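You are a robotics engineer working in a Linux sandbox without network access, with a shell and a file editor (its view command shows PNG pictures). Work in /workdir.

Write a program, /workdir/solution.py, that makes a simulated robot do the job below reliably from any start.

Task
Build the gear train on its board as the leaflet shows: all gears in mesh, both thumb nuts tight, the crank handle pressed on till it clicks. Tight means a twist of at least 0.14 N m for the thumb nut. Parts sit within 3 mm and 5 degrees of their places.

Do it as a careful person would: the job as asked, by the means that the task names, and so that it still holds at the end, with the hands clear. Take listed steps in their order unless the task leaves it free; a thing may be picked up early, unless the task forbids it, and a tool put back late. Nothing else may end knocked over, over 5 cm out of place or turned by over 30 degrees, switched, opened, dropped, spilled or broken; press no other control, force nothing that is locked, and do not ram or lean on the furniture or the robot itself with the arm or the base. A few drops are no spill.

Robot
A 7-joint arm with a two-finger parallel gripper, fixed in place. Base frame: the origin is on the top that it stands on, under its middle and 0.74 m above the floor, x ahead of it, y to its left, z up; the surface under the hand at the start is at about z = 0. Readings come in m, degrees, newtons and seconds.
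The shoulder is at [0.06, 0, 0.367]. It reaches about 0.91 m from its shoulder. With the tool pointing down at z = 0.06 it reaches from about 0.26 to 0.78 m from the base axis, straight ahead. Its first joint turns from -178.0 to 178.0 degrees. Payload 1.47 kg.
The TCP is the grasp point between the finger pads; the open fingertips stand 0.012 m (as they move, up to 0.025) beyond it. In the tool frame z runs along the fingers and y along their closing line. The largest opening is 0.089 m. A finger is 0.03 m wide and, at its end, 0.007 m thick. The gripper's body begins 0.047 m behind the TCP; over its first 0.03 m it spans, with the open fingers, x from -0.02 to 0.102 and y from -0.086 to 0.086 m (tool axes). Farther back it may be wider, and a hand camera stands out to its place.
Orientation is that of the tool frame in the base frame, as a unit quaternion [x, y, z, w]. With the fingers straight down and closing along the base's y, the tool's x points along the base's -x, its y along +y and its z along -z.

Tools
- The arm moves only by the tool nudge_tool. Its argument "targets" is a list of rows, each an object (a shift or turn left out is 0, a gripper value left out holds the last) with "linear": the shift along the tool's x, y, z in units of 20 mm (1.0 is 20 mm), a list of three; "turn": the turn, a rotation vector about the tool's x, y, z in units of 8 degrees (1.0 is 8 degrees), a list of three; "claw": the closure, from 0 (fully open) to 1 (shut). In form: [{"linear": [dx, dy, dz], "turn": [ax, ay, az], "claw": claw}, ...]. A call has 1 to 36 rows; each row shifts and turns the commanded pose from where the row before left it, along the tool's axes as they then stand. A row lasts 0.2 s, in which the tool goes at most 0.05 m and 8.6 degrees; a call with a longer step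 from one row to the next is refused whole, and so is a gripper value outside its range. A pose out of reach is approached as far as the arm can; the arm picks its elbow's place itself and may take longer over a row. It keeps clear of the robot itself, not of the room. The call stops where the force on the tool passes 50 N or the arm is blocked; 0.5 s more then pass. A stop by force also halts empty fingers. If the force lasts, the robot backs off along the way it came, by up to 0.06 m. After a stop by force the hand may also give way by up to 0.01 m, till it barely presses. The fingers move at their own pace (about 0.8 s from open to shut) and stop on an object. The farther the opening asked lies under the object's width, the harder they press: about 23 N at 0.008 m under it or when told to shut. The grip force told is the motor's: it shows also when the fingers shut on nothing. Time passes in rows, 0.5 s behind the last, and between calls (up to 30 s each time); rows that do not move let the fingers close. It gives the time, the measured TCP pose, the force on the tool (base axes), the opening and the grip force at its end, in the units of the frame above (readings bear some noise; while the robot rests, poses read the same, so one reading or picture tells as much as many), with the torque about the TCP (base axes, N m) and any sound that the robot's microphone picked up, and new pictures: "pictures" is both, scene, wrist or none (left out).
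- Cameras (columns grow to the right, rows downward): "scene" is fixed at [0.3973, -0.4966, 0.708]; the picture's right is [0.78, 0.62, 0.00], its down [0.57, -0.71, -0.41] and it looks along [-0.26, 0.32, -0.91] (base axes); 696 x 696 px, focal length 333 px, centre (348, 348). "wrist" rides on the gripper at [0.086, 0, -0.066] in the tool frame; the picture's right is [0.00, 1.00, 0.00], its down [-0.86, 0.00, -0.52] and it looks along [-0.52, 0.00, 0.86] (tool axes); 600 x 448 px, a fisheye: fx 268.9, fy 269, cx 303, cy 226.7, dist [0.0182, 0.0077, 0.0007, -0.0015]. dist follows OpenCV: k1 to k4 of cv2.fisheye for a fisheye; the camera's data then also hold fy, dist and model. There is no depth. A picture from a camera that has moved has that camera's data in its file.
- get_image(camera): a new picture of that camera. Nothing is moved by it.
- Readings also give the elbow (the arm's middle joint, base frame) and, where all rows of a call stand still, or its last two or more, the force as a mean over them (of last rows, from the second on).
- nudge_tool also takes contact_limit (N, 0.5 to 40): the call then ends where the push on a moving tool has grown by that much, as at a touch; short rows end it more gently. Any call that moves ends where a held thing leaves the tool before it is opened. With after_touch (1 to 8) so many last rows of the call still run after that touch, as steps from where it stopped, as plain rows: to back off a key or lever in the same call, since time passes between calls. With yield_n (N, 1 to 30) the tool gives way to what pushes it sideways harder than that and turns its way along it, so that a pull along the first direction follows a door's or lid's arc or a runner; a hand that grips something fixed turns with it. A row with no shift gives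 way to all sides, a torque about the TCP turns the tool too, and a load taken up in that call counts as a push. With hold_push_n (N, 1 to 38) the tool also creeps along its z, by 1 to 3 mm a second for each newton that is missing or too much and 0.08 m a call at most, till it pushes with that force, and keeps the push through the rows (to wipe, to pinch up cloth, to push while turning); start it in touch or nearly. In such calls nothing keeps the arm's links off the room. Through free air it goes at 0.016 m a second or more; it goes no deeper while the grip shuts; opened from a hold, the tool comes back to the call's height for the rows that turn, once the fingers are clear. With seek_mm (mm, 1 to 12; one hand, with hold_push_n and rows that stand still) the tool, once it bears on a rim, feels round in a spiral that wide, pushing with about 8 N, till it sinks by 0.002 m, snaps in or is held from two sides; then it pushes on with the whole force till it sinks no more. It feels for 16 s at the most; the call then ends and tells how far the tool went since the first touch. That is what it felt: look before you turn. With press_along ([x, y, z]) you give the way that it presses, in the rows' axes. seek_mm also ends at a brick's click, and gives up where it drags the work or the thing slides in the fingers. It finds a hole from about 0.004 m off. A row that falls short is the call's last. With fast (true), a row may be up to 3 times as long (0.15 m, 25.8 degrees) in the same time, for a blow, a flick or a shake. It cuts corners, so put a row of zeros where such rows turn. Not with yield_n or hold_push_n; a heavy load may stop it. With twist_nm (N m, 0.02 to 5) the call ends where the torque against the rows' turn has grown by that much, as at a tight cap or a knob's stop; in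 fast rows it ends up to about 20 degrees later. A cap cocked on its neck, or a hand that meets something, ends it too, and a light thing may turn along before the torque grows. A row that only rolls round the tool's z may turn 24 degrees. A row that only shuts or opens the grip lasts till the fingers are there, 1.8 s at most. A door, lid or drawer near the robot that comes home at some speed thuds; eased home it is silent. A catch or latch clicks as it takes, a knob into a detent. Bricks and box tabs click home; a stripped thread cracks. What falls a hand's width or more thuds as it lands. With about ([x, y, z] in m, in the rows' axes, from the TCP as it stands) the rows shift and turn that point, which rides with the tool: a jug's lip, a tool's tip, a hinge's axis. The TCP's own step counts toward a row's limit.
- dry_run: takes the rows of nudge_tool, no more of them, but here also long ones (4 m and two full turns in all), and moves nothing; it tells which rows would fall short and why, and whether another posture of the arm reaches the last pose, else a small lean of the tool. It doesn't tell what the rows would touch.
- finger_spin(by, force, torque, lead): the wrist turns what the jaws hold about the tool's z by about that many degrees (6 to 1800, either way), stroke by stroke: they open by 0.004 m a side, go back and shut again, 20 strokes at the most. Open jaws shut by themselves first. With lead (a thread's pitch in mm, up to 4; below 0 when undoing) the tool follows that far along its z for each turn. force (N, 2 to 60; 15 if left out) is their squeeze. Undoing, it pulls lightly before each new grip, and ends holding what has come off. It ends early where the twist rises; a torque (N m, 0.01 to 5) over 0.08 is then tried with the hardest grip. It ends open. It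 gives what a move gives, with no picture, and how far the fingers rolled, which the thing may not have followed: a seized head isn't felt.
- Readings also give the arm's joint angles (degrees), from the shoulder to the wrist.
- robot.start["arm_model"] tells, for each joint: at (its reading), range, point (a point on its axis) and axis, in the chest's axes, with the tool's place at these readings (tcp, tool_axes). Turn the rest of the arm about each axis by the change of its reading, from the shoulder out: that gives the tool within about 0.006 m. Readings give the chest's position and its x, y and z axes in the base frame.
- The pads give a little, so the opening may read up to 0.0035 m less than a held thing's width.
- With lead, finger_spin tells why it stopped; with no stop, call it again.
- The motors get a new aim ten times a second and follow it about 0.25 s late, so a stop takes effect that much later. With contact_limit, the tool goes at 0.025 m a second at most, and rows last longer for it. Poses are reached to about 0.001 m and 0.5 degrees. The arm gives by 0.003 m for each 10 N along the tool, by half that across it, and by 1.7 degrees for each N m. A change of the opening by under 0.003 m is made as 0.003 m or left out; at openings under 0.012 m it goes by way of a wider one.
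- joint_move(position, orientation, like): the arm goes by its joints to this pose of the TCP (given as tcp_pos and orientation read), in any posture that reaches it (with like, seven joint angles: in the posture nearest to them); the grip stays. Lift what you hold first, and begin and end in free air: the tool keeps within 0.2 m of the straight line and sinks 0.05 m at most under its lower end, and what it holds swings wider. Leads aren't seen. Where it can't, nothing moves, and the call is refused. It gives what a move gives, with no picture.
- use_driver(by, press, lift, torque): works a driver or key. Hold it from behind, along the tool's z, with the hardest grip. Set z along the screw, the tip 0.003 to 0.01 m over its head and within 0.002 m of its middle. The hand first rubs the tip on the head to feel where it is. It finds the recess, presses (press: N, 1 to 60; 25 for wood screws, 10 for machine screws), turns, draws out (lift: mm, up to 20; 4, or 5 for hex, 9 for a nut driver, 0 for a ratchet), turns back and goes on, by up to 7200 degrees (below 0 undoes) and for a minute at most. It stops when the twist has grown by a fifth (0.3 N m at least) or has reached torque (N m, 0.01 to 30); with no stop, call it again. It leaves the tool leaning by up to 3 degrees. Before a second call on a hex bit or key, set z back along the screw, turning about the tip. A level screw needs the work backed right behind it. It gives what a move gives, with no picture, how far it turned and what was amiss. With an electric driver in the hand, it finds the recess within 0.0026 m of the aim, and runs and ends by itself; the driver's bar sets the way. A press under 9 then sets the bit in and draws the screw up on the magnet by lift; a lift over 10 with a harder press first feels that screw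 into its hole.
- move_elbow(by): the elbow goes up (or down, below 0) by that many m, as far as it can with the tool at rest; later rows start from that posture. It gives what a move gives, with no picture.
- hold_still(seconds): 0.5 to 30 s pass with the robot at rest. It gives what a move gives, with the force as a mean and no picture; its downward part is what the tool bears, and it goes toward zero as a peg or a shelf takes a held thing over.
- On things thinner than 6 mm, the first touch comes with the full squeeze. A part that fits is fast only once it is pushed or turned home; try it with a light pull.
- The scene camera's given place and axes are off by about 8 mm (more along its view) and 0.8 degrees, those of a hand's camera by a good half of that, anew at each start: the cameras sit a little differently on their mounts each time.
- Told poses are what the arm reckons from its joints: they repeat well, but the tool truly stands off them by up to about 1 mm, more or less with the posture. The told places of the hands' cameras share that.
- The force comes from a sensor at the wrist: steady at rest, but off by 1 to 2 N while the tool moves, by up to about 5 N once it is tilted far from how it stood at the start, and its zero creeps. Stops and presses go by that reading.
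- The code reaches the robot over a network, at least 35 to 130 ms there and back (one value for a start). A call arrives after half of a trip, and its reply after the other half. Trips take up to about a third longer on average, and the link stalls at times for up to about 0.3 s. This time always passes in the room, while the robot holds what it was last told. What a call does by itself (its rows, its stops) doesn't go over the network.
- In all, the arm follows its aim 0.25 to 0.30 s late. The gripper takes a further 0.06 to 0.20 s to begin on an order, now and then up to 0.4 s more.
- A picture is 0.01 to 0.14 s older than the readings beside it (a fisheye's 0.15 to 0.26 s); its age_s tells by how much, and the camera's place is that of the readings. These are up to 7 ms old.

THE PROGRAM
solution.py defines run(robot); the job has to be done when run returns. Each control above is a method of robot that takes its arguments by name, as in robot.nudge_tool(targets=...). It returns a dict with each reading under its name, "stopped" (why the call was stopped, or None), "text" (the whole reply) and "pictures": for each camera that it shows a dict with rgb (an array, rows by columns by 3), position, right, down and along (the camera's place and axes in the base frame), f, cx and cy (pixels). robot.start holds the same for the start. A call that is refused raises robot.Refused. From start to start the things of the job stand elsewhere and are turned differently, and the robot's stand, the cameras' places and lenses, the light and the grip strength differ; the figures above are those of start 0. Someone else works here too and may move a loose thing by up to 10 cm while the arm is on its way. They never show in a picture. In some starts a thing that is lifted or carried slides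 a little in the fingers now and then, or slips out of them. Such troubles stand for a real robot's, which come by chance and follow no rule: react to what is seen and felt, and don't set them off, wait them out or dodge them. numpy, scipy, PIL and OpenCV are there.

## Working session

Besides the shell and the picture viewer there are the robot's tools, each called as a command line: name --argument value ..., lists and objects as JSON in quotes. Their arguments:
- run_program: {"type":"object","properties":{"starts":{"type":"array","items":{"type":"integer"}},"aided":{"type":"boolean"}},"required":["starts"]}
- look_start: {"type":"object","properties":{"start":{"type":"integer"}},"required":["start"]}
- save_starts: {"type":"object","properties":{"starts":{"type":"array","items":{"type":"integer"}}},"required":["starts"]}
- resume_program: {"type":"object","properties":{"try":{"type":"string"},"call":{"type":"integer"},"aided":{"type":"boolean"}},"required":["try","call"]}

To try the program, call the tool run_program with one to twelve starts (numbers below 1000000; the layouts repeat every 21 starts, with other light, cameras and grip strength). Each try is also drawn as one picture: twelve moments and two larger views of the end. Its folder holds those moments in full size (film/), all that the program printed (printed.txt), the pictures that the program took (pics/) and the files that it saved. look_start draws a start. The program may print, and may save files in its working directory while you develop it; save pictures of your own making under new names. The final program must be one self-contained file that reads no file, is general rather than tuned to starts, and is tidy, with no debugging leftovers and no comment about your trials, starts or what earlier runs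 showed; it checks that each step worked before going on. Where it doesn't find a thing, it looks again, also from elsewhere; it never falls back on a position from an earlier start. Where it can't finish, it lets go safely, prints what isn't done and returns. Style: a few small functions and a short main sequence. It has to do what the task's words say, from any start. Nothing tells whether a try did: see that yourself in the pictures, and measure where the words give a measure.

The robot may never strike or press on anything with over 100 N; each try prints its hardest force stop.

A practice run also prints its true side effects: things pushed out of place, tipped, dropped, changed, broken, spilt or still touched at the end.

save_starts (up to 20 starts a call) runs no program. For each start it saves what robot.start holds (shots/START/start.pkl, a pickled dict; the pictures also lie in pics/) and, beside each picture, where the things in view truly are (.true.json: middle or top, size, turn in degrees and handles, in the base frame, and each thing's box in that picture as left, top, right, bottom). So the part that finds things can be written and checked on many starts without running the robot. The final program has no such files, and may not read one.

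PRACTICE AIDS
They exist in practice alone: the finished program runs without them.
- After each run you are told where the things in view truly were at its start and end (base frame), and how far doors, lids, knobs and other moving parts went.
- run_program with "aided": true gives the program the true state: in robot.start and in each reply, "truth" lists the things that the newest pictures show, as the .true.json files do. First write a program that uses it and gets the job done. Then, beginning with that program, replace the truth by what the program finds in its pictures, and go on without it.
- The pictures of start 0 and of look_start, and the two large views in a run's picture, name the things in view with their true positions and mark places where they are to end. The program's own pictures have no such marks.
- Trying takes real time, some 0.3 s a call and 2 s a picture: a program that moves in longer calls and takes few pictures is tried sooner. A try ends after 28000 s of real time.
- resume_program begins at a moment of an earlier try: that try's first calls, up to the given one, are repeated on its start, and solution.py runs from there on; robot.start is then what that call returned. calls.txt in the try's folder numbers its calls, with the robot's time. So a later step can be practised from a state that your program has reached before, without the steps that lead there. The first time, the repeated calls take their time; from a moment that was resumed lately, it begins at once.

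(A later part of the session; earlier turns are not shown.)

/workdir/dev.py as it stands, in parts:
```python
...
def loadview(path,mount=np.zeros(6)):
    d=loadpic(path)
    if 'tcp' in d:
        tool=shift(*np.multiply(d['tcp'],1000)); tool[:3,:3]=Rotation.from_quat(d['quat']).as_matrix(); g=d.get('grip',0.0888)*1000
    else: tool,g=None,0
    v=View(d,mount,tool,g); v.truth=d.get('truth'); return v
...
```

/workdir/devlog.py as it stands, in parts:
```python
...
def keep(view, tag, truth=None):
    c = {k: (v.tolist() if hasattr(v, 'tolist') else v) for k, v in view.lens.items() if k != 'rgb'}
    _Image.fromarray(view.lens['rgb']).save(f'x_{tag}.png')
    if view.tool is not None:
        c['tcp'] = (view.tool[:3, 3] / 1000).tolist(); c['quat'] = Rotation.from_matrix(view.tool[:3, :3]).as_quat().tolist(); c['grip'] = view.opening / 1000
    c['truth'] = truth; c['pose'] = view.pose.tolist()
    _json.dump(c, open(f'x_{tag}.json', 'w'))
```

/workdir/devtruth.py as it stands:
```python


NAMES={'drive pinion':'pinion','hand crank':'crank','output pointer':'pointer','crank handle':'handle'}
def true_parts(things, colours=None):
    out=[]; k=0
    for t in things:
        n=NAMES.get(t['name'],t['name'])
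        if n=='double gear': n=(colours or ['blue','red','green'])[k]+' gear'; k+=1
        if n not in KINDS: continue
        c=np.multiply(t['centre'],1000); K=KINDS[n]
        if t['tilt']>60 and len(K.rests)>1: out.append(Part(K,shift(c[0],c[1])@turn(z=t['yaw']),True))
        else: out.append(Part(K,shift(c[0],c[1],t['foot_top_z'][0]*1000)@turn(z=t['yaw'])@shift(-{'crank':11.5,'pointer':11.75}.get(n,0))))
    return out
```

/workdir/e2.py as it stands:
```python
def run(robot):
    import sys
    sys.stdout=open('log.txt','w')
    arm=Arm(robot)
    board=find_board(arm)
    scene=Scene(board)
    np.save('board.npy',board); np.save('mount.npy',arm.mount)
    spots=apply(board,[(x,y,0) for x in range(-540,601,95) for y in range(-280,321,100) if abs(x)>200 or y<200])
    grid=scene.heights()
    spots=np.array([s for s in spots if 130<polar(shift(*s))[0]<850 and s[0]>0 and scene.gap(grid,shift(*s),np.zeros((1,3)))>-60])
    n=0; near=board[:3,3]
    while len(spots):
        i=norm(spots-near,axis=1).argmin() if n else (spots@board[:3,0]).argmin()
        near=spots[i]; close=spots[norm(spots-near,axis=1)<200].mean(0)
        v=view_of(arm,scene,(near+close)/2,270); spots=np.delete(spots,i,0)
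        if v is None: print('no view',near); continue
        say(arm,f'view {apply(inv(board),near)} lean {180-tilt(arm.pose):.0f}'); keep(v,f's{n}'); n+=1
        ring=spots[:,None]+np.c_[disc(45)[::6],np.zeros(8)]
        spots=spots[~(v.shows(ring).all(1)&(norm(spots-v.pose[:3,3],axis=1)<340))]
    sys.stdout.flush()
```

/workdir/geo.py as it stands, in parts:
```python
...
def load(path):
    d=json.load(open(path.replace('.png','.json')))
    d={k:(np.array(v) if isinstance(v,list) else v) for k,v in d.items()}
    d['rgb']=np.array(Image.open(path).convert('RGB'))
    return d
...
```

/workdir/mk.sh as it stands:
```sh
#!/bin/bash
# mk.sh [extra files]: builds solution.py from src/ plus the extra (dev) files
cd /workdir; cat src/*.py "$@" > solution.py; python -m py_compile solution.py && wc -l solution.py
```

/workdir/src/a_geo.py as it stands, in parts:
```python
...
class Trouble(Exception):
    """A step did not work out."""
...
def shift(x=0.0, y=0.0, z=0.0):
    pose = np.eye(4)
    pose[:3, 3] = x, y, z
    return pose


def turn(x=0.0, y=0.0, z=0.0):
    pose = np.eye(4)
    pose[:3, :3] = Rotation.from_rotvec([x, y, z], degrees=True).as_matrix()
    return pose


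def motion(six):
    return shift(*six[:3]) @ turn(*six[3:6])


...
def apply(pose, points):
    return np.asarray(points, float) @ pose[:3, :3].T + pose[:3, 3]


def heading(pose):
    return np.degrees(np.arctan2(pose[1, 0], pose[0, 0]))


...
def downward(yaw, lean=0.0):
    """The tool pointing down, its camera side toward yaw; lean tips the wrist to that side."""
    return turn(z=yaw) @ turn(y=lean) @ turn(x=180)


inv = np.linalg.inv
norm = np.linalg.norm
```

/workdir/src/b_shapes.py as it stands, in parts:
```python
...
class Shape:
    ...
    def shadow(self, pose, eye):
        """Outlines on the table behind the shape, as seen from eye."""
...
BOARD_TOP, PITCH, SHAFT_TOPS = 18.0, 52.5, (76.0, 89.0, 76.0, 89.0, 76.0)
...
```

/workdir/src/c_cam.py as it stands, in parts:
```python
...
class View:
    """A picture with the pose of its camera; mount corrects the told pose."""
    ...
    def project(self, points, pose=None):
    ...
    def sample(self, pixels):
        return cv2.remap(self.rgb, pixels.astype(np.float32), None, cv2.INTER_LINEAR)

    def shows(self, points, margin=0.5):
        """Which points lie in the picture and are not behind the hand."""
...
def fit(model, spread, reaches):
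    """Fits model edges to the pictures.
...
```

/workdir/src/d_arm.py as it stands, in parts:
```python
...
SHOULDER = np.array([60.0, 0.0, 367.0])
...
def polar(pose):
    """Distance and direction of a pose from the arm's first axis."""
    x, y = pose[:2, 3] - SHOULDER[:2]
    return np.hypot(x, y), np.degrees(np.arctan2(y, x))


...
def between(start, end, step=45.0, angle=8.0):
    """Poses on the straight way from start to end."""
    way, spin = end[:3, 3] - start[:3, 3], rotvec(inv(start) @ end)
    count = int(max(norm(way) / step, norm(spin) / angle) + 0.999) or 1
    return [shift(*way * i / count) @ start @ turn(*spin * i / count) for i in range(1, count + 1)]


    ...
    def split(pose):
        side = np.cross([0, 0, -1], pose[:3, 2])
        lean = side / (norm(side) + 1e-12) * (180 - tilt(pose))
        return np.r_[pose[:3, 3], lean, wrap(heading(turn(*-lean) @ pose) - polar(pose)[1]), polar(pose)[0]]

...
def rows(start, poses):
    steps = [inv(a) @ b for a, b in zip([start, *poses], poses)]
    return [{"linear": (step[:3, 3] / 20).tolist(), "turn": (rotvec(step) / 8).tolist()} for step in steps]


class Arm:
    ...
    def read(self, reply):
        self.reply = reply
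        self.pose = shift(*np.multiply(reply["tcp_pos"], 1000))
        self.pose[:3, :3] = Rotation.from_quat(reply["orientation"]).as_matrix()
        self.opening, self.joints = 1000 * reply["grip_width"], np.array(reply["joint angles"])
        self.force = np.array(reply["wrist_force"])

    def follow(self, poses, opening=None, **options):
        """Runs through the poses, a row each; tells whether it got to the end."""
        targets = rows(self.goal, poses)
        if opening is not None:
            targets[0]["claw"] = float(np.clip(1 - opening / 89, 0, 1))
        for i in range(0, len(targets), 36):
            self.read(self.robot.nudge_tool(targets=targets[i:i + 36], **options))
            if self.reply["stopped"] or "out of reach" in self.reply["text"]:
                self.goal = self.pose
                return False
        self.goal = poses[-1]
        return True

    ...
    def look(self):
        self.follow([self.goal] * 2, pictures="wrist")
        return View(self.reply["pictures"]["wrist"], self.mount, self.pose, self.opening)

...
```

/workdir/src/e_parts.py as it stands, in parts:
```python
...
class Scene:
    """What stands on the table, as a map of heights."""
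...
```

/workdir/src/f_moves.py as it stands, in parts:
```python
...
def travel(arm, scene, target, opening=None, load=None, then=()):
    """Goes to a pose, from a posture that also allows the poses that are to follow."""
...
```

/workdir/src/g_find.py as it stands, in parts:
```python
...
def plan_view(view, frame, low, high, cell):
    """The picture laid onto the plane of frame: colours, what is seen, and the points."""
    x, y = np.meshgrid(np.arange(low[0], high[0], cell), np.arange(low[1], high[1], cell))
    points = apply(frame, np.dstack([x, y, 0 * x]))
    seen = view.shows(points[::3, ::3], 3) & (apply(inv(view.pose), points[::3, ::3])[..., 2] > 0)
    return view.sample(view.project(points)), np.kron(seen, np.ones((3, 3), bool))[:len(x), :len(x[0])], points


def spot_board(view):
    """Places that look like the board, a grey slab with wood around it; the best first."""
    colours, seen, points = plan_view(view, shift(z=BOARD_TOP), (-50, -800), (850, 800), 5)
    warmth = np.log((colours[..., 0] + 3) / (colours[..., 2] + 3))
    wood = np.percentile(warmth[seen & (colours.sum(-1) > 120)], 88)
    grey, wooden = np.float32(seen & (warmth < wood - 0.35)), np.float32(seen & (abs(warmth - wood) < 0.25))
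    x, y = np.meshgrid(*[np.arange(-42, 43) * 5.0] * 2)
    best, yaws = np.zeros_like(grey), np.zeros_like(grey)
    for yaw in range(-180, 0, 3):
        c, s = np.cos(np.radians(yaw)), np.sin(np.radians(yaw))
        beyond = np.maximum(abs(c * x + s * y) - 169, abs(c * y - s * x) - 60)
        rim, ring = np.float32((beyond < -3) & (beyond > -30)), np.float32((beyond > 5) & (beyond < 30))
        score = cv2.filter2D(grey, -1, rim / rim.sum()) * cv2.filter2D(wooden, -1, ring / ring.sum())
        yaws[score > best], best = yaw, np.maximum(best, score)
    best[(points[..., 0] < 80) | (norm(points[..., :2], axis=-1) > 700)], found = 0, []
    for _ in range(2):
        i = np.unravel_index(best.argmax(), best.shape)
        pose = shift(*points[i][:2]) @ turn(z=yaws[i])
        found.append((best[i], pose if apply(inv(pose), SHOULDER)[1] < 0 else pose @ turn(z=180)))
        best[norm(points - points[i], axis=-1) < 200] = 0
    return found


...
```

View /workdir/v/a.png

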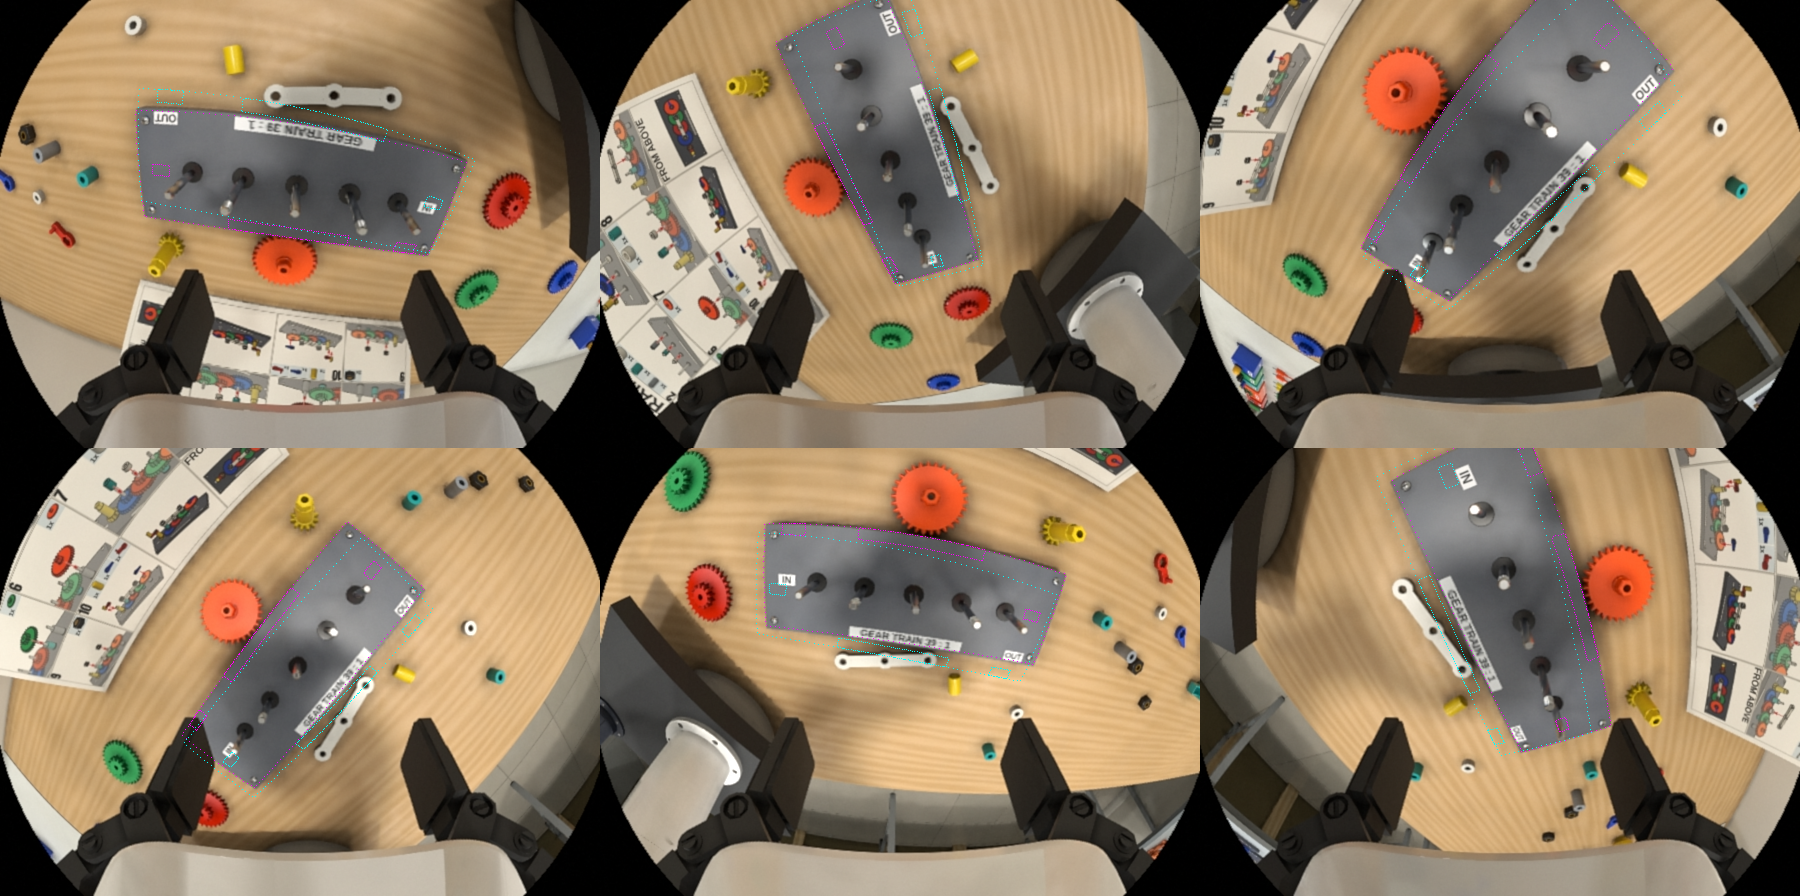

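```bash
cd /workdir
python - <<'EOF'
s=open('src/g_find.py').read()
i=s.index('def spot_board')
s=s[:i]+'''def spot_board(views):
    """Poses at which the pictures show a grey slab with wood around it; the best first."""
    layers = []
    for view in views:
        colours, seen, points = plan_view(view, shift(z=BOARD_TOP), (-50, -800), (850, 800), 5)
        warmth = np.log((colours[..., 0] + 3) / (colours[..., 2] + 3))
        wood = np.percentile(warmth[seen & (colours.sum(-1) > 120)], 88)
        layers.append([seen & (warmth < wood - 0.35), seen & (abs(warmth - wood) < 0.25), seen])
    grey, wooden, count = np.sum(layers, 0, np.float32)
    grey, wooden = grey / count.clip(1), wooden / count.clip(1)
    x, y = np.meshgrid(*[np.arange(-42, 43) * 5.0] * 2)
    best, yaws = np.zeros_like(grey), np.zeros_like(grey)
    for yaw in range(-180, 0, 3):
        c, s = np.cos(np.radians(yaw)), np.sin(np.radians(yaw))
        beyond = np.maximum(abs(c * x + s * y) - 169, abs(c * y - s * x) - 60)
        rim, ring = np.float32((beyond < 0) & (beyond > -20)), np.float32((beyond > 0) & (beyond < 25))
        score = cv2.filter2D(grey, -1, rim / rim.sum()) * cv2.filter2D(wooden, -1, ring / ring.sum())
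        yaws[score > best], best = yaw, np.maximum(best, score)
    best[(points[..., 0] < 80) | (norm(points[..., :2], axis=-1) > 700)] = 0
    while best.max() > 0.2:
        i = np.unravel_index(best.argmax(), best.shape)
        pose = shift(*points[i][:2]) @ turn(z=yaws[i])
        print('spot', best[i], pose[:2, 3], heading(pose))  # DEV
        yield pose if apply(inv(pose), SHOULDER)[1] < 0 else pose @ turn(z=180)
        best[norm(points - points[i], axis=-1) < 200] = 0


def look_round(arm, board):
    """Pictures from all sides of the place where the board is thought to be."""
    scene, (distance, azimuth) = Scene(board), polar(board)
    views = []
    for roll, height, lean in ((-120, 190, 0), (-60, 230, 0), (0, 170, 0), (0, 230, -20), (60, 230, 0), (120, 190, 0)):
        spot = shift(SHOULDER[0]) @ turn(z=azimuth) @ shift(max(distance, 270 - 3 * lean), 0, height)
        with contextlib.suppress(Trouble):
            travel(arm, scene, spot @ downward(roll, lean), 89)
            views.append(arm.look())
    return views


def calibrate(views):
    """Fits the board's pose together with the camera's mount; None where the pictures do not show the board."""
    for guess in itertools.islice(spot_board(views), 2):
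        x, share = fit(lambda x: [(v, v.told @ motion(x[:6]), guess @ motion(x[6:]), board_edges) for v in views],
                       [6, 6, 8, 0.7, 0.7, 0.7, 8, 8, 0, 0, 0, 2], [14, 12, 10, 8, 6, 4, 3, 2, 1.5, 1.5])
        print('calibrate', round(share, 2), x, (guess @ motion(x[6:]))[:2, 3], heading(guess @ motion(x[6:])))  # DEV
        if share > 0.65:
            return guess @ motion(x[6:]), x[:6]
    return None


def find_board(arm):
    """The board's pose and the pictures that it was found in."""
    for guess in itertools.islice(spot_board([View(arm.robot.start["pictures"]["scene"])]), 3):
        views = look_round(arm, guess)
        found = calibrate(views) if len(views) > 2 else None
        if found:
            board, arm.mount = found
            for i, v in enumerate(views): v.pose = v.told @ motion(arm.mount); keep(v, f'cal{i}')  # DEV
            return board, [View(view.lens, arm.mount, view.tool, view.opening) for view in views]
    raise Trouble("the board was not found")


'''
open('src/g_find.py','w').write(s)
s=open('e2.py').read().replace('board=find_board(arm)','board,views=find_board(arm)')
open('e2.py','w').write(s)
EOF
cat > t.py <<'EOF'
exec(open('dev.py').read())
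for r in ['012_start18','012_start12','009_start2','009_start14','011_start8']:
    vs=[loadview(p) for p in sorted(glob.glob(f'runs/{r}/x_cal*.png'))]
    t=time.time(); print(r,len(vs)); calibrate(vs); print(time.time()-t)
for s in range(21):
    st=pickle.load(open(f'shots/{s}/start.pkl','rb'))
    print(s,end=' '); next(spot_board([View(st['pictures']['scene'])]))
EOF
python t.py
```

```text
012_start18 6
spot 0.76705205 [395. -30.] -45.00000000000001
calibrate 0.87 [-2.58  3.35 -2.4   0.03  0.09 -0.27 -0.78  2.07  0.    0.    0.    0.01] [395.91 -27.98] -44.99426187424673
0.7371401786804199
012_start12 6
spot 0.85889834 [ 260. -200.] -89.99999999999999
calibrate 0.88 [-0.44 -3.56  2.46 -0.15  0.09  0.01  0.2  -0.11  0.    0.    0.    0.12] [ 259.89 -200.2 ] -89.8754700197283
0.9684207439422607
009_start2 6
spot 0.9066018 [ 260. -300.] -89.99999999999999
calibrate 0.86 [-1.49  1.82 -3.3   0.18  0.15 -0.09 -0.7  -0.18  0.    0.    0.   -0.04] [ 259.82 -299.3 ] -90.04130222744924
0.7923169136047363
009_start14 6
spot 0.8678047 [ 260. -150.] -89.99999999999999
calibrate 0.88 [-3.58  1.55  2.38  0.17  0.08  0.12 -0.92  0.19  0.    0.    0.   -0.04] [ 260.19 -149.08] -90.04308561666704
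0.5577878952026367
011_start8 6
spot 0.85041314 [ 260. -200.] -89.99999999999999
calibrate 0.86 [ 4.69 -1.43  4.89  0.06 -0.47 -0.04  0.58  0.25  0.    0.    0.    0.09] [ 260.25 -200.58] -89.91110463345159
0.9234473705291748
0 spot 0.8311795 [ 250. -150.] -92.99999999999999
1 spot 0.83514494 [335.  55.] -45.00000000000001
2 spot 0.92571783 [ 260. -305.] -89.99999999999999
3 spot 0.90502137 [ 205. -205.] -89.99999999999999
4 spot 0.84026027 [ 260. -200.] -89.99999999999999
5 spot 0.7305378 [ 260. -305.] -89.99999999999999
6 spot 0.7553191 [ 255. -160.] -89.99999999999999
7 spot 0.8927391 [260. 300.] -89.99999999999999
8 spot 0.78588444 [ 265. -205.] -89.99999999999999
9 spot 0.88191485 [ 260. -105.] -89.99999999999999
10 spot 0.9017972 [ 205. -235.] -89.99999999999999
11 spot 0.7968085 [ 265. -200.] -89.99999999999999
12 spot 0.8617021 [ 260. -190.] -89.99999999999999
13 spot 0.84872615 [ 265. -205.] -89.99999999999999
14 spot 0.7010638 [ 250. -135.] -89.99999999999999
15 spot 0.76078963 [260. -85.] -92.99999999999999
16 spot 0.9193555 [ 255. -155.] -89.99999999999999
17 spot 0.9444244 [ 270. -165.] -89.99999999999999
18 spot 0.7418945 [380. -35.] -48.00000000000001
19 spot 0.8546719 [ 210. -250.] -89.99999999999999
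20 spot 0.7753316 [240. 120.] -45.00000000000001
```

```bash
cd /workdir; ./mk.sh devlog.py e2.py
```

```text
712 solution.py
```

run_program --starts '[18,1,6,7,15,20]'

```text
start 18: the program ran to its end; ended at 93 s after 61 calls; force stops 0; side effects: none; picture: runs/013_start18/film.png
truly, at the start (base frame, m): drive pinion middle [0.573, -0.055, 0.029], turned 100.0 degrees; double gear middle [0.085, 0.4, 0.011], turned -19.0 degrees; double gear middle [0.19, 0.142, 0.011], turned -9.0 degrees; double gear middle [0.27, 0.272, 0.011], turned 118.0 degrees; output gear middle [0.469, 0.045, 0.012], turned -27.0 degrees; short spacer middle [0.712, -0.252, 0.006], turned 4.0 degrees; short spacer middle [0.422, -0.261, 0.006], turned -59.0 degrees; medium spacer middle [0.592, -0.194, 0.012], turned 179.0 degrees; medium spacer middle [0.352, -0.305, 0.012], turned 98.0 degrees; long spacer middle [0.615, -0.263, 0.017], turned -176.0 degrees; bridge bar middle [0.318, -0.078, 0.005], turned -35.0 degrees; hand crank middle [0.732, -0.185, 0.011], turned -90.0 degrees; output pointer middle [0.762, -0.334, 0.005], turned -81.0 degrees; thumb nut middle [0.64, -0.317, 0.007], turned -179.0 degrees; thumb nut middle [0.656, -0.425, 0.007], turned 172.0 degrees; crank handle middle [0.371, -0.158, 0.009], turned -120.0 degrees
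truly, at the end (base frame, m): drive pinion middle [0.573, -0.055, 0.029], turned 100.0 degrees; double gear middle [0.085, 0.4, 0.011], turned -19.0 degrees; double gear middle [0.19, 0.142, 0.011], turned -9.0 degrees; double gear middle [0.27, 0.272, 0.011], turned 118.0 degrees; output gear middle [0.469, 0.045, 0.012], turned -27.0 degrees; medium spacer middle [0.592, -0.194, 0.012], turned 179.0 degrees; medium spacer middle [0.352, -0.305, 0.012], turned 98.0 degrees; long spacer middle [0.615, -0.263, 0.017], turned -176.0 degrees; bridge bar middle [0.318, -0.078, 0.005], turned -35.0 degrees; hand crank middle [0.732, -0.185, 0.011], turned -90.0 degrees; output pointer middle [0.762, -0.334, 0.005], turned -81.0 degrees; thumb nut middle [0.64, -0.317, 0.007], turned -179.0 degrees; thumb nut middle [0.656, -0.425, 0.007], turned 172.0 degrees; crank handle middle [0.371, -0.158, 0.009], turned -120.0 degrees

start 1: the program ran to its end; ended at 84 s after 54 calls; force stops 0; side effects: none; picture: runs/013_start1/film.png
truly, at the start (base frame, m): drive pinion middle [0.436, 0.17, 0.029], turned 31.0 degrees; double gear middle [0.109, 0.474, 0.011], turned -3.0 degrees; double gear middle [0.333, 0.229, 0.011], turned -59.0 degrees; double gear middle [0.036, 0.344, 0.011], turned -43.0 degrees; output gear middle [0.165, 0.299, 0.012], turned -1.0 degrees; short spacer middle [0.414, 0.121, 0.006], turned -77.0 degrees; short spacer middle [0.469, 0.108, 0.006], turned 106.0 degrees; medium spacer middle [0.526, -0.378, 0.012], turned 138.0 degrees; medium spacer middle [0.641, -0.268, 0.012], turned 176.0 degrees; long spacer middle [0.504, -0.208, 0.017], turned 7.0 degrees; bridge bar middle [0.644, -0.035, 0.005], turned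 -39.0 degrees; hand crank middle [0.683, -0.151, 0.011], turned -78.0 degrees; output pointer middle [0.807, -0.256, 0.005], turned 79.0 degrees; thumb nut middle [0.536, 0.043, 0.007], turned -59.0 degrees; thumb nut middle [0.58, -0.168, 0.007], turned 144.0 degrees; crank handle middle [0.563, -0.062, 0.009], turned 139.0 degrees
truly, at the end (base frame, m): drive pinion middle [0.436, 0.17, 0.029], turned 31.0 degrees; double gear middle [0.109, 0.474, 0.011], turned -3.0 degrees; double gear middle [0.333, 0.229, 0.011], turned -59.0 degrees; double gear middle [0.036, 0.344, 0.011], turned -43.0 degrees; output gear middle [0.165, 0.299, 0.012], turned -1.0 degrees; short spacer middle [0.414, 0.121, 0.006], turned -77.0 degrees; long spacer middle [0.504, -0.208, 0.017], turned 7.0 degrees; bridge bar middle [0.644, -0.035, 0.005], turned -39.0 degrees; hand crank middle [0.683, -0.151, 0.011], turned -78.0 degrees; output pointer middle [0.807, -0.256, 0.005], turned 79.0 degrees; thumb nut middle [0.536, 0.043, 0.007], turned -59.0 degrees; thumb nut middle [0.58, -0.168, 0.007], turned 144.0 degrees; crank handle middle [0.563, -0.062, 0.009], turned 139.0 degrees; gear train leaflet middle [0.551, 0.268, 0.133], turned -45.0 degrees

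start 6: the program crashed; ended at 67 s after 47 calls; force stops 0; side effects: none; picture: runs/013_start6/film.png
truly, at the start (base frame, m): drive pinion middle [0.373, 0.119, 0.029], turned -161.0 degrees; double gear middle [0.464, 0.278, 0.011], turned 116.0 degrees; double gear middle [0.17, 0.12, 0.011], turned -37.0 degrees; double gear middle [0.205, 0.289, 0.011], turned -55.0 degrees; output gear middle [0.406, 0.012, 0.012], turned 172.0 degrees; short spacer middle [0.383, -0.462, 0.006], turned 128.0 degrees; short spacer middle [0.39, -0.358, 0.006], turned -112.0 degrees; medium spacer middle [0.166, -0.103, 0.012], turned -110.0 degrees; medium spacer middle [0.139, -0.169, 0.012], turned -147.0 degrees; long spacer middle [0.364, -0.212, 0.017], turned -153.0 degrees; bridge bar middle [0.4, -0.289, 0.005], turned 24.0 degrees; hand crank middle [0.418, -0.098, 0.011], turned 164.0 degrees; output pointer middle [0.436, -0.182, 0.005], turned -97.0 degrees; thumb nut middle [0.395, -0.532, 0.007], turned -39.0 degrees; thumb nut middle [0.211, -0.444, 0.007], turned 113.0 degrees; crank handle middle [0.285, -0.383, 0.009], turned -68.0 degrees
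truly, at the end (base frame, m): drive pinion middle [0.373, 0.119, 0.029], turned -161.0 degrees; double gear middle [0.464, 0.278, 0.011], turned 116.0 degrees; double gear middle [0.17, 0.12, 0.011], turned -37.0 degrees; double gear middle [0.205, 0.289, 0.011], turned -55.0 degrees; output gear middle [0.406, 0.012, 0.012], turned 172.0 degrees; short spacer middle [0.383, -0.462, 0.006], turned 128.0 degrees; short spacer middle [0.39, -0.358, 0.006], turned -112.0 degrees; medium spacer middle [0.166, -0.103, 0.012], turned -110.0 degrees; medium spacer middle [0.139, -0.169, 0.012], turned -147.0 degrees; long spacer middle [0.364, -0.212, 0.017], turned -153.0 degrees; bridge bar middle [0.4, -0.289, 0.005], turned 24.0 degrees; hand crank middle [0.418, -0.098, 0.011], turned 164.0 degrees; output pointer middle [0.436, -0.182, 0.005], turned -97.0 degrees; thumb nut middle [0.395, -0.532, 0.007], turned -39.0 degrees; thumb nut middle [0.211, -0.444, 0.007], turned 113.0 degrees; crank handle middle [0.285, -0.383, 0.009], turned -68.0 degrees
Traceback (most recent call last):
  File "solution.py", line 707, in run
    v=view_of(arm,scene,(near+close)/2,270); spots=np.delete(spots,i,0)
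  File "solution.py", line 598, in view_of
    travel(arm, scene, pose, 89)
    ~~~~~~^^^^^^^^^^^^^^^^^^^^^^
  File "solution.py", line 579, in travel
    if poses is None or not arm.follow(poses, opening):
                            ~~~~~~~~~~^^^^^^^^^^^^^^^^
  File "solution.py", line 386, in follow
    self.read(self.robot.nudge_tool(targets=targets[i:i + 36], **options))
              ~~~~~~~~~~~~~~~~~~~~~^^^^^^^^^^^^^^^^^^^^^^^^^^^^^^^^^^^^^^
Refused: row 15 steps farther than a row can; nothing moved

start 7: the program ran to its end; ended at 95 s after 54 calls; force stops 0; side effects: none; picture: runs/013_start7/film.png
truly, at the start (base frame, m): drive pinion middle [0.379, 0.289, 0.029], turned 168.0 degrees; double gear middle [0.478, 0.708, 0.011], turned -32.0 degrees; double gear middle [0.173, 0.549, 0.011], turned -26.0 degrees; double gear middle [0.187, 0.71, 0.011], turned 37.0 degrees; output gear middle [0.417, 0.553, 0.012], turned -104.0 degrees; short spacer middle [0.26, -0.042, 0.006], turned 127.0 degrees; short spacer middle [0.442, 0.057, 0.006], turned 56.0 degrees; medium spacer middle [0.322, 0.067, 0.012], turned -120.0 degrees; medium spacer middle [0.373, 0.12, 0.012], turned 3.0 degrees; long spacer middle [0.429, -0.166, 0.017], turned -83.0 degrees; bridge bar middle [0.049, 0.273, 0.005], turned 22.0 degrees; hand crank middle [0.413, -0.099, 0.011], turned 109.0 degrees; output pointer middle [0.378, 0.222, 0.005], turned 130.0 degrees; thumb nut middle [0.207, 0.038, 0.007], turned -76.0 degrees; thumb nut middle [0.264, -0.165, 0.007], turned 106.0 degrees; crank handle middle [0.419, 0.154, 0.009], turned 144.0 degrees
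truly, at the end (base frame, m): drive pinion middle [0.379, 0.289, 0.029], turned 168.0 degrees; double gear middle [0.478, 0.708, 0.011], turned -32.0 degrees; double gear middle [0.173, 0.549, 0.011], turned -26.0 degrees; double gear middle [0.187, 0.71, 0.011], turned 37.0 degrees; output gear middle [0.417, 0.553, 0.012], turned -104.0 degrees; short spacer middle [0.26, -0.042, 0.006], turned 127.0 degrees; short spacer middle [0.442, 0.057, 0.006], turned 56.0 degrees; medium spacer middle [0.322, 0.067, 0.012], turned -120.0 degrees; medium spacer middle [0.373, 0.12, 0.012], turned 3.0 degrees; bridge bar middle [0.049, 0.273, 0.005], turned 22.0 degrees; hand crank middle [0.413, -0.099, 0.011], turned 109.0 degrees; output pointer middle [0.378, 0.222, 0.005], turned 130.0 degrees; thumb nut middle [0.207, 0.038, 0.007], turned -76.0 degrees; thumb nut middle [0.264, -0.165, 0.007], turned 106.0 degrees; crank handle middle [0.419, 0.154, 0.009], turned 144.0 degrees; gear train leaflet middle [0.579, 0.3, 0.133], turned -90.0 degrees

start 15: the program crashed; ended at 86 s after 62 calls; force stops 0; side effects: none; picture: runs/013_start15/film.png
truly, at the start (base frame, m): drive pinion middle [0.489, 0.214, 0.029], turned 179.0 degrees; double gear middle [0.34, 0.334, 0.011], turned 50.0 degrees; double gear middle [0.262, 0.187, 0.011], turned -29.0 degrees; double gear middle [0.142, 0.332, 0.011], turned -23.0 degrees; output gear middle [0.399, -0.054, 0.012], turned 71.0 degrees; short spacer middle [0.546, -0.373, 0.006], turned 169.0 degrees; short spacer middle [0.278, -0.46, 0.006], turned 145.0 degrees; medium spacer middle [0.424, -0.134, 0.012], turned 99.0 degrees; medium spacer middle [0.181, -0.309, 0.012], turned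 9.0 degrees; long spacer middle [0.317, -0.489, 0.017], turned 178.0 degrees; bridge bar middle [0.375, -0.339, 0.005], turned 96.0 degrees; hand crank middle [0.083, -0.159, 0.011], turned -75.0 degrees; output pointer middle [0.204, -0.414, 0.005], turned 158.0 degrees; thumb nut middle [0.243, -0.319, 0.007], turned 149.0 degrees; thumb nut middle [0.475, -0.365, 0.007], turned -70.0 degrees; crank handle middle [0.358, -0.172, 0.009], turned 159.0 degrees
truly, at the end (base frame, m): drive pinion middle [0.489, 0.214, 0.029], turned 179.0 degrees; double gear middle [0.34, 0.334, 0.011], turned 50.0 degrees; double gear middle [0.262, 0.187, 0.011], turned -29.0 degrees; output gear middle [0.399, -0.054, 0.012], turned 71.0 degrees; short spacer middle [0.546, -0.373, 0.006], turned 169.0 degrees; short spacer middle [0.278, -0.46, 0.006], turned 145.0 degrees; medium spacer middle [0.424, -0.134, 0.012], turned 99.0 degrees; medium spacer middle [0.181, -0.309, 0.012], turned 9.0 degrees; long spacer middle [0.317, -0.489, 0.017], turned 178.0 degrees; bridge bar middle [0.375, -0.339, 0.005], turned 96.0 degrees; hand crank middle [0.083, -0.159, 0.011], turned -75.0 degrees; output pointer middle [0.204, -0.414, 0.005], turned 158.0 degrees; thumb nut middle [0.243, -0.319, 0.007], turned 149.0 degrees; thumb nut middle [0.475, -0.365, 0.007], turned -70.0 degrees; crank handle middle [0.358, -0.172, 0.009], turned 159.0 degrees; start funnel middle [0.315, -0.695, 0.016], turned -90.0 degrees
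Traceback (most recent call last):
  File "solution.py", line 707, in run
    v=view_of(arm,scene,(near+close)/2,270); spots=np.delete(spots,i,0)
  File "solution.py", line 598, in view_of
    travel(arm, scene, pose, 89)
    ~~~~~~^^^^^^^^^^^^^^^^^^^^^^
  File "solution.py", line 579, in travel
    if poses is None or not arm.follow(poses, opening):
                            ~~~~~~~~~~^^^^^^^^^^^^^^^^
  File "solution.py", line 386, in follow
    self.read(self.robot.nudge_tool(targets=targets[i:i + 36], **options))
              ~~~~~~~~~~~~~~~~~~~~~^^^^^^^^^^^^^^^^^^^^^^^^^^^^^^^^^^^^^^
Refused: row 17 steps farther than a row can; nothing moved

start 20: the program ran to its end; ended at 94 s after 60 calls; force stops 0; side effects: none; picture: runs/013_start20/film.png
truly, at the start (base frame, m): drive pinion middle [0.47, 0.096, 0.029], turned 14.0 degrees; double gear middle [0.18, 0.513, 0.011], turned 109.0 degrees; double gear middle [0.02, 0.285, 0.011], turned 4.0 degrees; double gear middle [0.017, 0.508, 0.011], turned 136.0 degrees; output gear middle [0.151, 0.331, 0.012], turned -52.0 degrees; short spacer middle [0.499, -0.071, 0.006], turned -82.0 degrees; short spacer middle [0.226, -0.034, 0.006], turned -39.0 degrees; medium spacer middle [0.412, -0.172, 0.012], turned 158.0 degrees; medium spacer middle [0.391, -0.212, 0.012], turned -144.0 degrees; long spacer middle [0.422, -0.049, 0.017], turned -171.0 degrees; bridge bar middle [0.305, 0.255, 0.005], turned 98.0 degrees; hand crank middle [0.646, 0.026, 0.011], turned 171.0 degrees; output pointer middle [0.625, -0.172, 0.005], turned 14.0 degrees; thumb nut middle [0.582, -0.022, 0.007], turned 17.0 degrees; thumb nut middle [0.447, -0.003, 0.007], turned 65.0 degrees; crank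 handle middle [0.361, -0.133, 0.009], turned 104.0 degrees
truly, at the end (base frame, m): drive pinion middle [0.47, 0.096, 0.029], turned 14.0 degrees; double gear middle [0.18, 0.513, 0.011], turned 109.0 degrees; double gear middle [0.02, 0.285, 0.011], turned 4.0 degrees; double gear middle [0.017, 0.508, 0.011], turned 136.0 degrees; output gear middle [0.151, 0.331, 0.012], turned -52.0 degrees; short spacer middle [0.499, -0.071, 0.006], turned -82.0 degrees; short spacer middle [0.226, -0.034, 0.006], turned -39.0 degrees; medium spacer middle [0.412, -0.172, 0.012], turned 158.0 degrees; medium spacer middle [0.391, -0.212, 0.012], turned -144.0 degrees; long spacer middle [0.422, -0.049, 0.017], turned -171.0 degrees; bridge bar middle [0.305, 0.255, 0.005], turned 98.0 degrees; hand crank middle [0.646, 0.026, 0.011], turned 171.0 degrees; output pointer middle [0.625, -0.172, 0.005], turned 14.0 degrees; thumb nut middle [0.582, -0.022, 0.007], turned 17.0 degrees; thumb nut middle [0.447, -0.003, 0.007], turned 65.0 degrees; crank handle middle [0.361, -0.133, 0.009], turned 104.0 degrees
```

```bash
cd /workdir; python - <<'EOF'
s=open('src/d_arm.py').read()
s=s.replace('''        targets = rows(self.goal, poses)
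        if opening''','''        targets = rows(self.goal, [p for a, b in zip([self.goal, *poses], poses) for p in between(a, b, 49, 8.5)])
        if opening''')
open('src/d_arm.py','w').write(s)
EOF
cat >> dev.py <<'EOF'
exec(open('/workdir/devtruth.py').read())
RUNS=['009_start2','009_start14','012_start12','013_start18','013_start1','013_start6','013_start7','013_start15','013_start20']
def runviews(r,pat='x_[cs]*.png'):
    out=[]
    for p in sorted(glob.glob(f'/workdir/runs/{r}/{pat}')):
        v=loadview(p); d=json.load(open(p.replace('.png','.json')))
        if 'pose' in d: v.pose=np.array(d['pose'])
        v.name=os.path.basename(p)[2:-4]; out.append(v)
    return out
def starttruth(s):
    s=int(str(s).split('start')[-1])%21
    return true_parts(json.load(open(f'/workdir/shots/{s}/pics/000_scene.true.json'))['things'])
EOF
cat > t.py <<'EOF'
exec(open('dev.py').read())
import matplotlib; matplotlib.use('Agg'); import matplotlib.pyplot as plt
fig,ax=plt.subplots(2,2,figsize=(16,13)); ax=ax.ravel()
COL={'white':'silver','teal':'teal','grey':'dimgrey','yellow':'gold','blue':'blue','red':'red','green':'green','orange':'darkorange','black':'black','wood':'tan'}
data={c:[] for c in COL}
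for r in RUNS:
    vs=runviews(r); parts=starttruth(r); board=np.load(f'runs/{r}/board.npy')
    ws=[]
    for v in vs[:6]:
        g=apply(board,[(x,y,18) for x in range(-60,61,2) for y in (-57.5,-48.3)])
        c=v.sample(v.project(g)[None])[0][v.shows(g)]
        if len(c): ws.append(np.percentile(c,85,axis=0))
    white=np.median(ws,0); woods=[]
    for v in vs:
        e=v.pose[:3,3]
        col,seen,pts=plan_view(v,np.eye(4),e[:2]-300,e[:2]+300,1.5)
        seen=seen&(norm(pts-e,axis=-1)<370); free=seen.copy()
        for p in parts:
            m=np.zeros(seen.shape,np.uint8)
            for o in p.kind.shape.shadow(p.pose,e): cv2.fillPoly(m,[np.int32((o-e[:2]+300)/1.5*16)],1,shift=4)
            free&=cv2.dilate(m,np.ones((7,7)))==0
            m=cv2.erode(m,np.ones((3,3)))>0
            c=col[m&seen]
            if len(c): data[p.kind.colour].append(c[np.random.randint(len(c),size=40)]/white)
        b=apply(inv(board),pts); free&=(abs(b[...,0])<450)&(b[...,1]<200)&(pts[...,0]>140)&((abs(b[...,0])>200)|(abs(b[...,1])>90))&(b[...,1]>-150)
        c=col[free]
        if len(c): data['wood'].append(c[np.random.randint(len(c),size=150)]/white); woods.append(np.median(c,0))
    print(r,len(parts),'white',white,'wood',np.median(woods,0),np.median(woods,0)/white, 'view spread',np.std(woods,0))
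for c in ['wood']+list(COL)[:-1]:
    d=np.vstack(data[c]); L=np.log(d+0.04)
    u,w,l=L[:,0]-L[:,1],L[:,2]-L[:,1],np.log(d.max(1)+.04)
    ax[0].plot(u,w,'.',ms=1.5,c=COL[c]); ax[1].plot(u-w,l,'.',ms=1.5,c=COL[c])
    if c in('wood','white','grey','black'): ax[2].plot(u,w,'.',ms=1.5,c=COL[c]); ax[3].plot(u-w,l,'.',ms=1.5,c=COL[c])
    print(c,np.median(d,0),np.percentile(np.c_[u,w,l],[10,50,90],axis=0).T.round(2).tolist())
plt.tight_layout(); plt.savefig('v/a.png',dpi=80)
EOF
python t.py
```

```text
Traceback (most recent call last):
  File "/workdir/t.py", line 2, in <module>
    import matplotlib; matplotlib.use('Agg'); import matplotlib.pyplot as plt
    ^^^^^^^^^^^^^^^^^
ModuleNotFoundError: No module named 'matplotlib'
```

View /workdir/v/a.png

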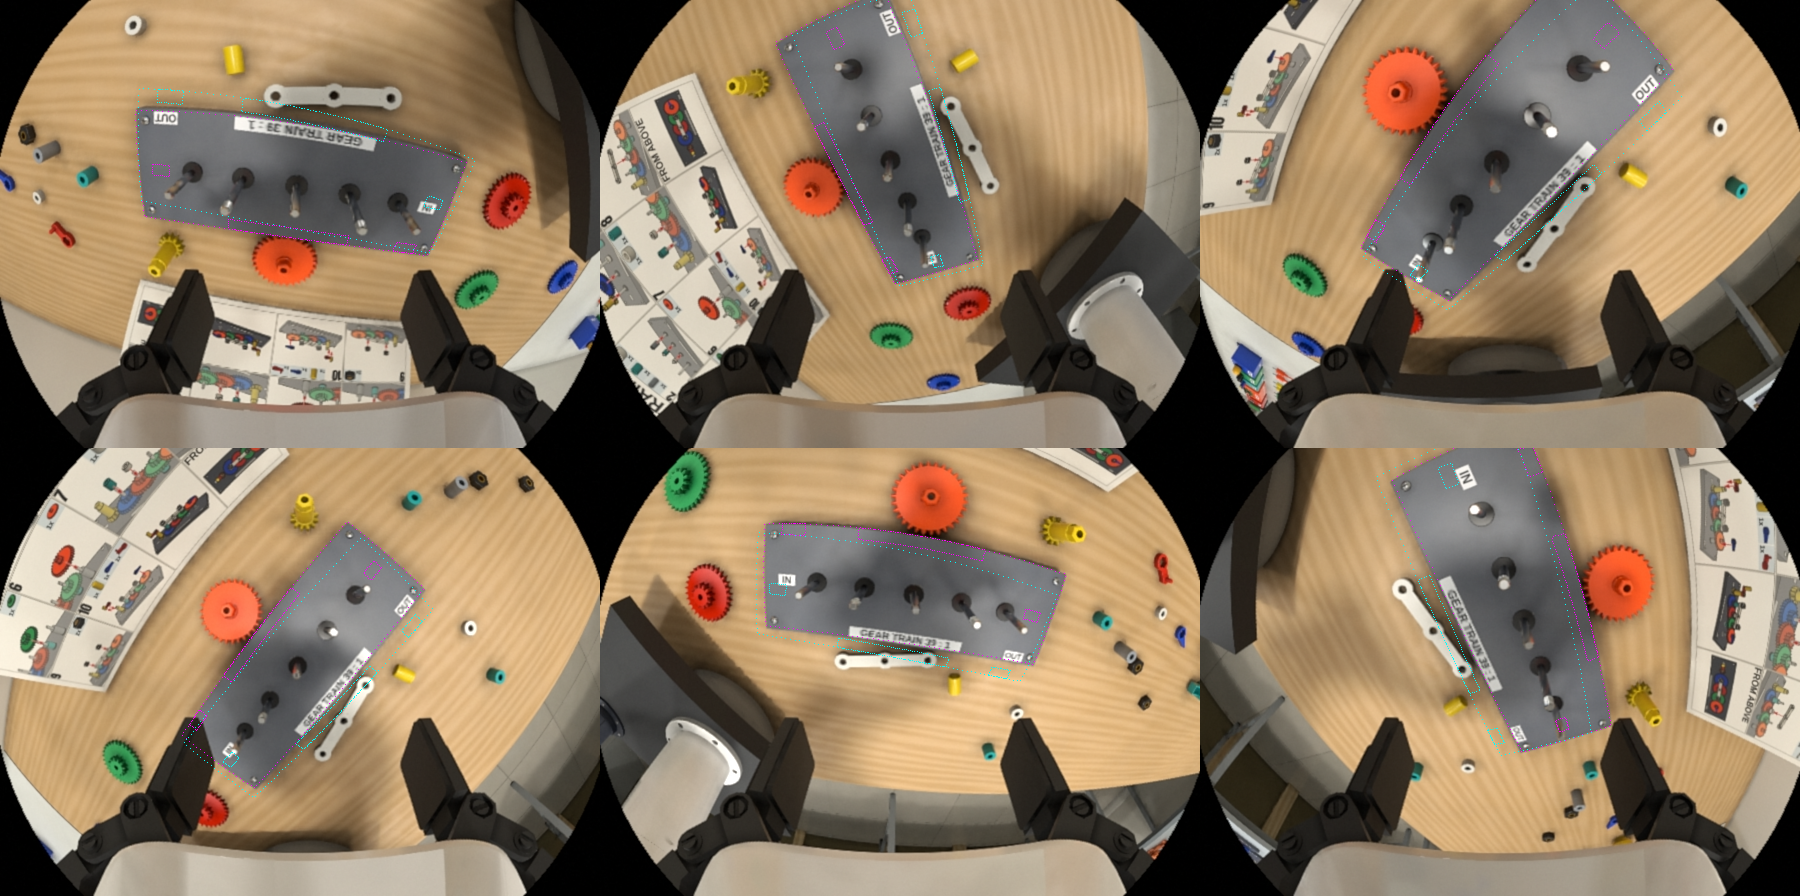

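```bash
cd /workdir; python - <<'EOF'
s=open('t.py').read()
s=s.replace("import matplotlib; matplotlib.use('Agg'); import matplotlib.pyplot as plt\n","").replace("fig,ax=plt.subplots(2,2,figsize=(16,13)); ax=ax.ravel()\n","""im=Image.new('RGB',(1200,1000),(235,255,255)); dr=ImageDraw.Draw(im)
class Ax:
    def __init__(s,ox,oy,xr,yr):
        s.o=(ox,oy); s.xr,s.yr=xr,yr
        for t in np.linspace(0,1,5):
            dr.text((ox+t*560,oy+485),'%.2f'%(xr[0]+t*(xr[1]-xr[0])),fill='black'); dr.text((ox,oy+475-t*475),'%.2f'%(yr[0]+t*(yr[1]-yr[0])),fill='black')
    def plot(s,x,y,m,ms,c):
        X=(x-s.xr[0])/(s.xr[1]-s.xr[0]); Y=(y-s.yr[0])/(s.yr[1]-s.yr[0])
        for a,b in zip(X,Y):
            if 0<a<1 and 0<b<1: dr.point((s.o[0]+a*580,s.o[1]+480-b*480),fill=c)
ax=[Ax(0,0,(-1.6,2),(-2,1.6)),Ax(600,0,(-2,2.4),(-2.6,.4)),Ax(0,500,(-.2,.6),(-.8,.2)),Ax(600,500,(-.4,1.2),(-2.6,.4))]
""").replace("plt.tight_layout(); plt.savefig('v/a.png',dpi=80)","im.save('v/b.png')")
open('t.py','w').write(s)
EOF
python t.py
```

```text
009_start2 16 white [212.43 208.   198.09] wood [187.6  149.31  99.69] [0.88 0.72 0.5 ] view spread [9.88 8.35 5.3 ]
009_start14 16 white [147.4  143.09 143.21] wood [158.7  125.59  89.09] [1.08 0.88 0.62] view spread [13.89 11.54  8.24]
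012_start12 16 white [192.51 190.08 186.29] wood [172.72 138.57  95.49] [0.9  0.73 0.51] view spread [11.95 10.26  7.87]
013_start18 16 white [201.72 200.8  195.82] wood [192.05 156.65 108.73] [0.95 0.78 0.56] view spread [13.62 11.35  8.29]
013_start1 16 white [197.36 205.63 207.87] wood [176.05 151.86 112.3 ] [0.89 0.74 0.54] view spread [17.73 16.04 13.25]
013_start6 16 white [184.55 191.37 193.14] wood [168.04 142.67 102.67] [0.91 0.75 0.53] view spread [12.72 11.53  9.91]
013_start7 16 white [243.94 242.96 242.92] wood [201.82 165.8  118.75] [0.83 0.68 0.49] view spread [8.79 7.31 6.69]
013_start15 16 white [164.84 162.8  159.06] wood [185.06 149.2  102.71] [1.12 0.92 0.65] view spread [24.59 20.54 14.19]
013_start20 16 white [139.23 151.45 161.52] wood [136.   121.86  94.63] [0.98 0.8  0.59] view spread [11.32 11.1   9.81]
wood [0.92 0.75 0.54] [[0.17, 0.19, 0.22], [-0.34, -0.31, -0.27], [-0.29, -0.04, 0.16]]
white [0.9  0.86 0.81] [[0.02, 0.03, 0.12], [-0.18, -0.06, -0.04], [-0.73, -0.07, 0.25]]
teal [0.23 0.45 0.39] [[-0.99, -0.61, -0.12], [-0.24, -0.1, -0.03], [-1.2, -0.71, -0.17]]
grey [0.47 0.43 0.39] [[-0.02, 0.07, 0.15], [-0.21, -0.08, 0.02], [-1.13, -0.67, -0.28]]
yellow [0.77 0.62 0.15] [[0.15, 0.19, 0.25], [-1.77, -1.32, -0.75], [-0.68, -0.2, 0.19]]
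blue [0.25 0.33 0.66] [[-0.53, -0.21, 0.13], [0.08, 0.67, 0.85], [-0.98, -0.35, -0.02]]
red [0.66 0.22 0.15] [[0.38, 1.04, 1.38], [-0.5, -0.31, -0.13], [-0.97, -0.36, 0.02]]
green [0.25 0.58 0.34] [[-1.02, -0.77, -0.17], [-0.59, -0.5, -0.37], [-0.99, -0.48, -0.1]]
orange [1.05 0.41 0.2 ] [[0.53, 0.93, 1.07], [-1.01, -0.61, -0.33], [-0.51, 0.08, 0.41]]
black [0.31 0.27 0.21] [[0.04, 0.15, 0.26], [-0.67, -0.25, -0.06], [-1.55, -1.05, -0.36]]
```

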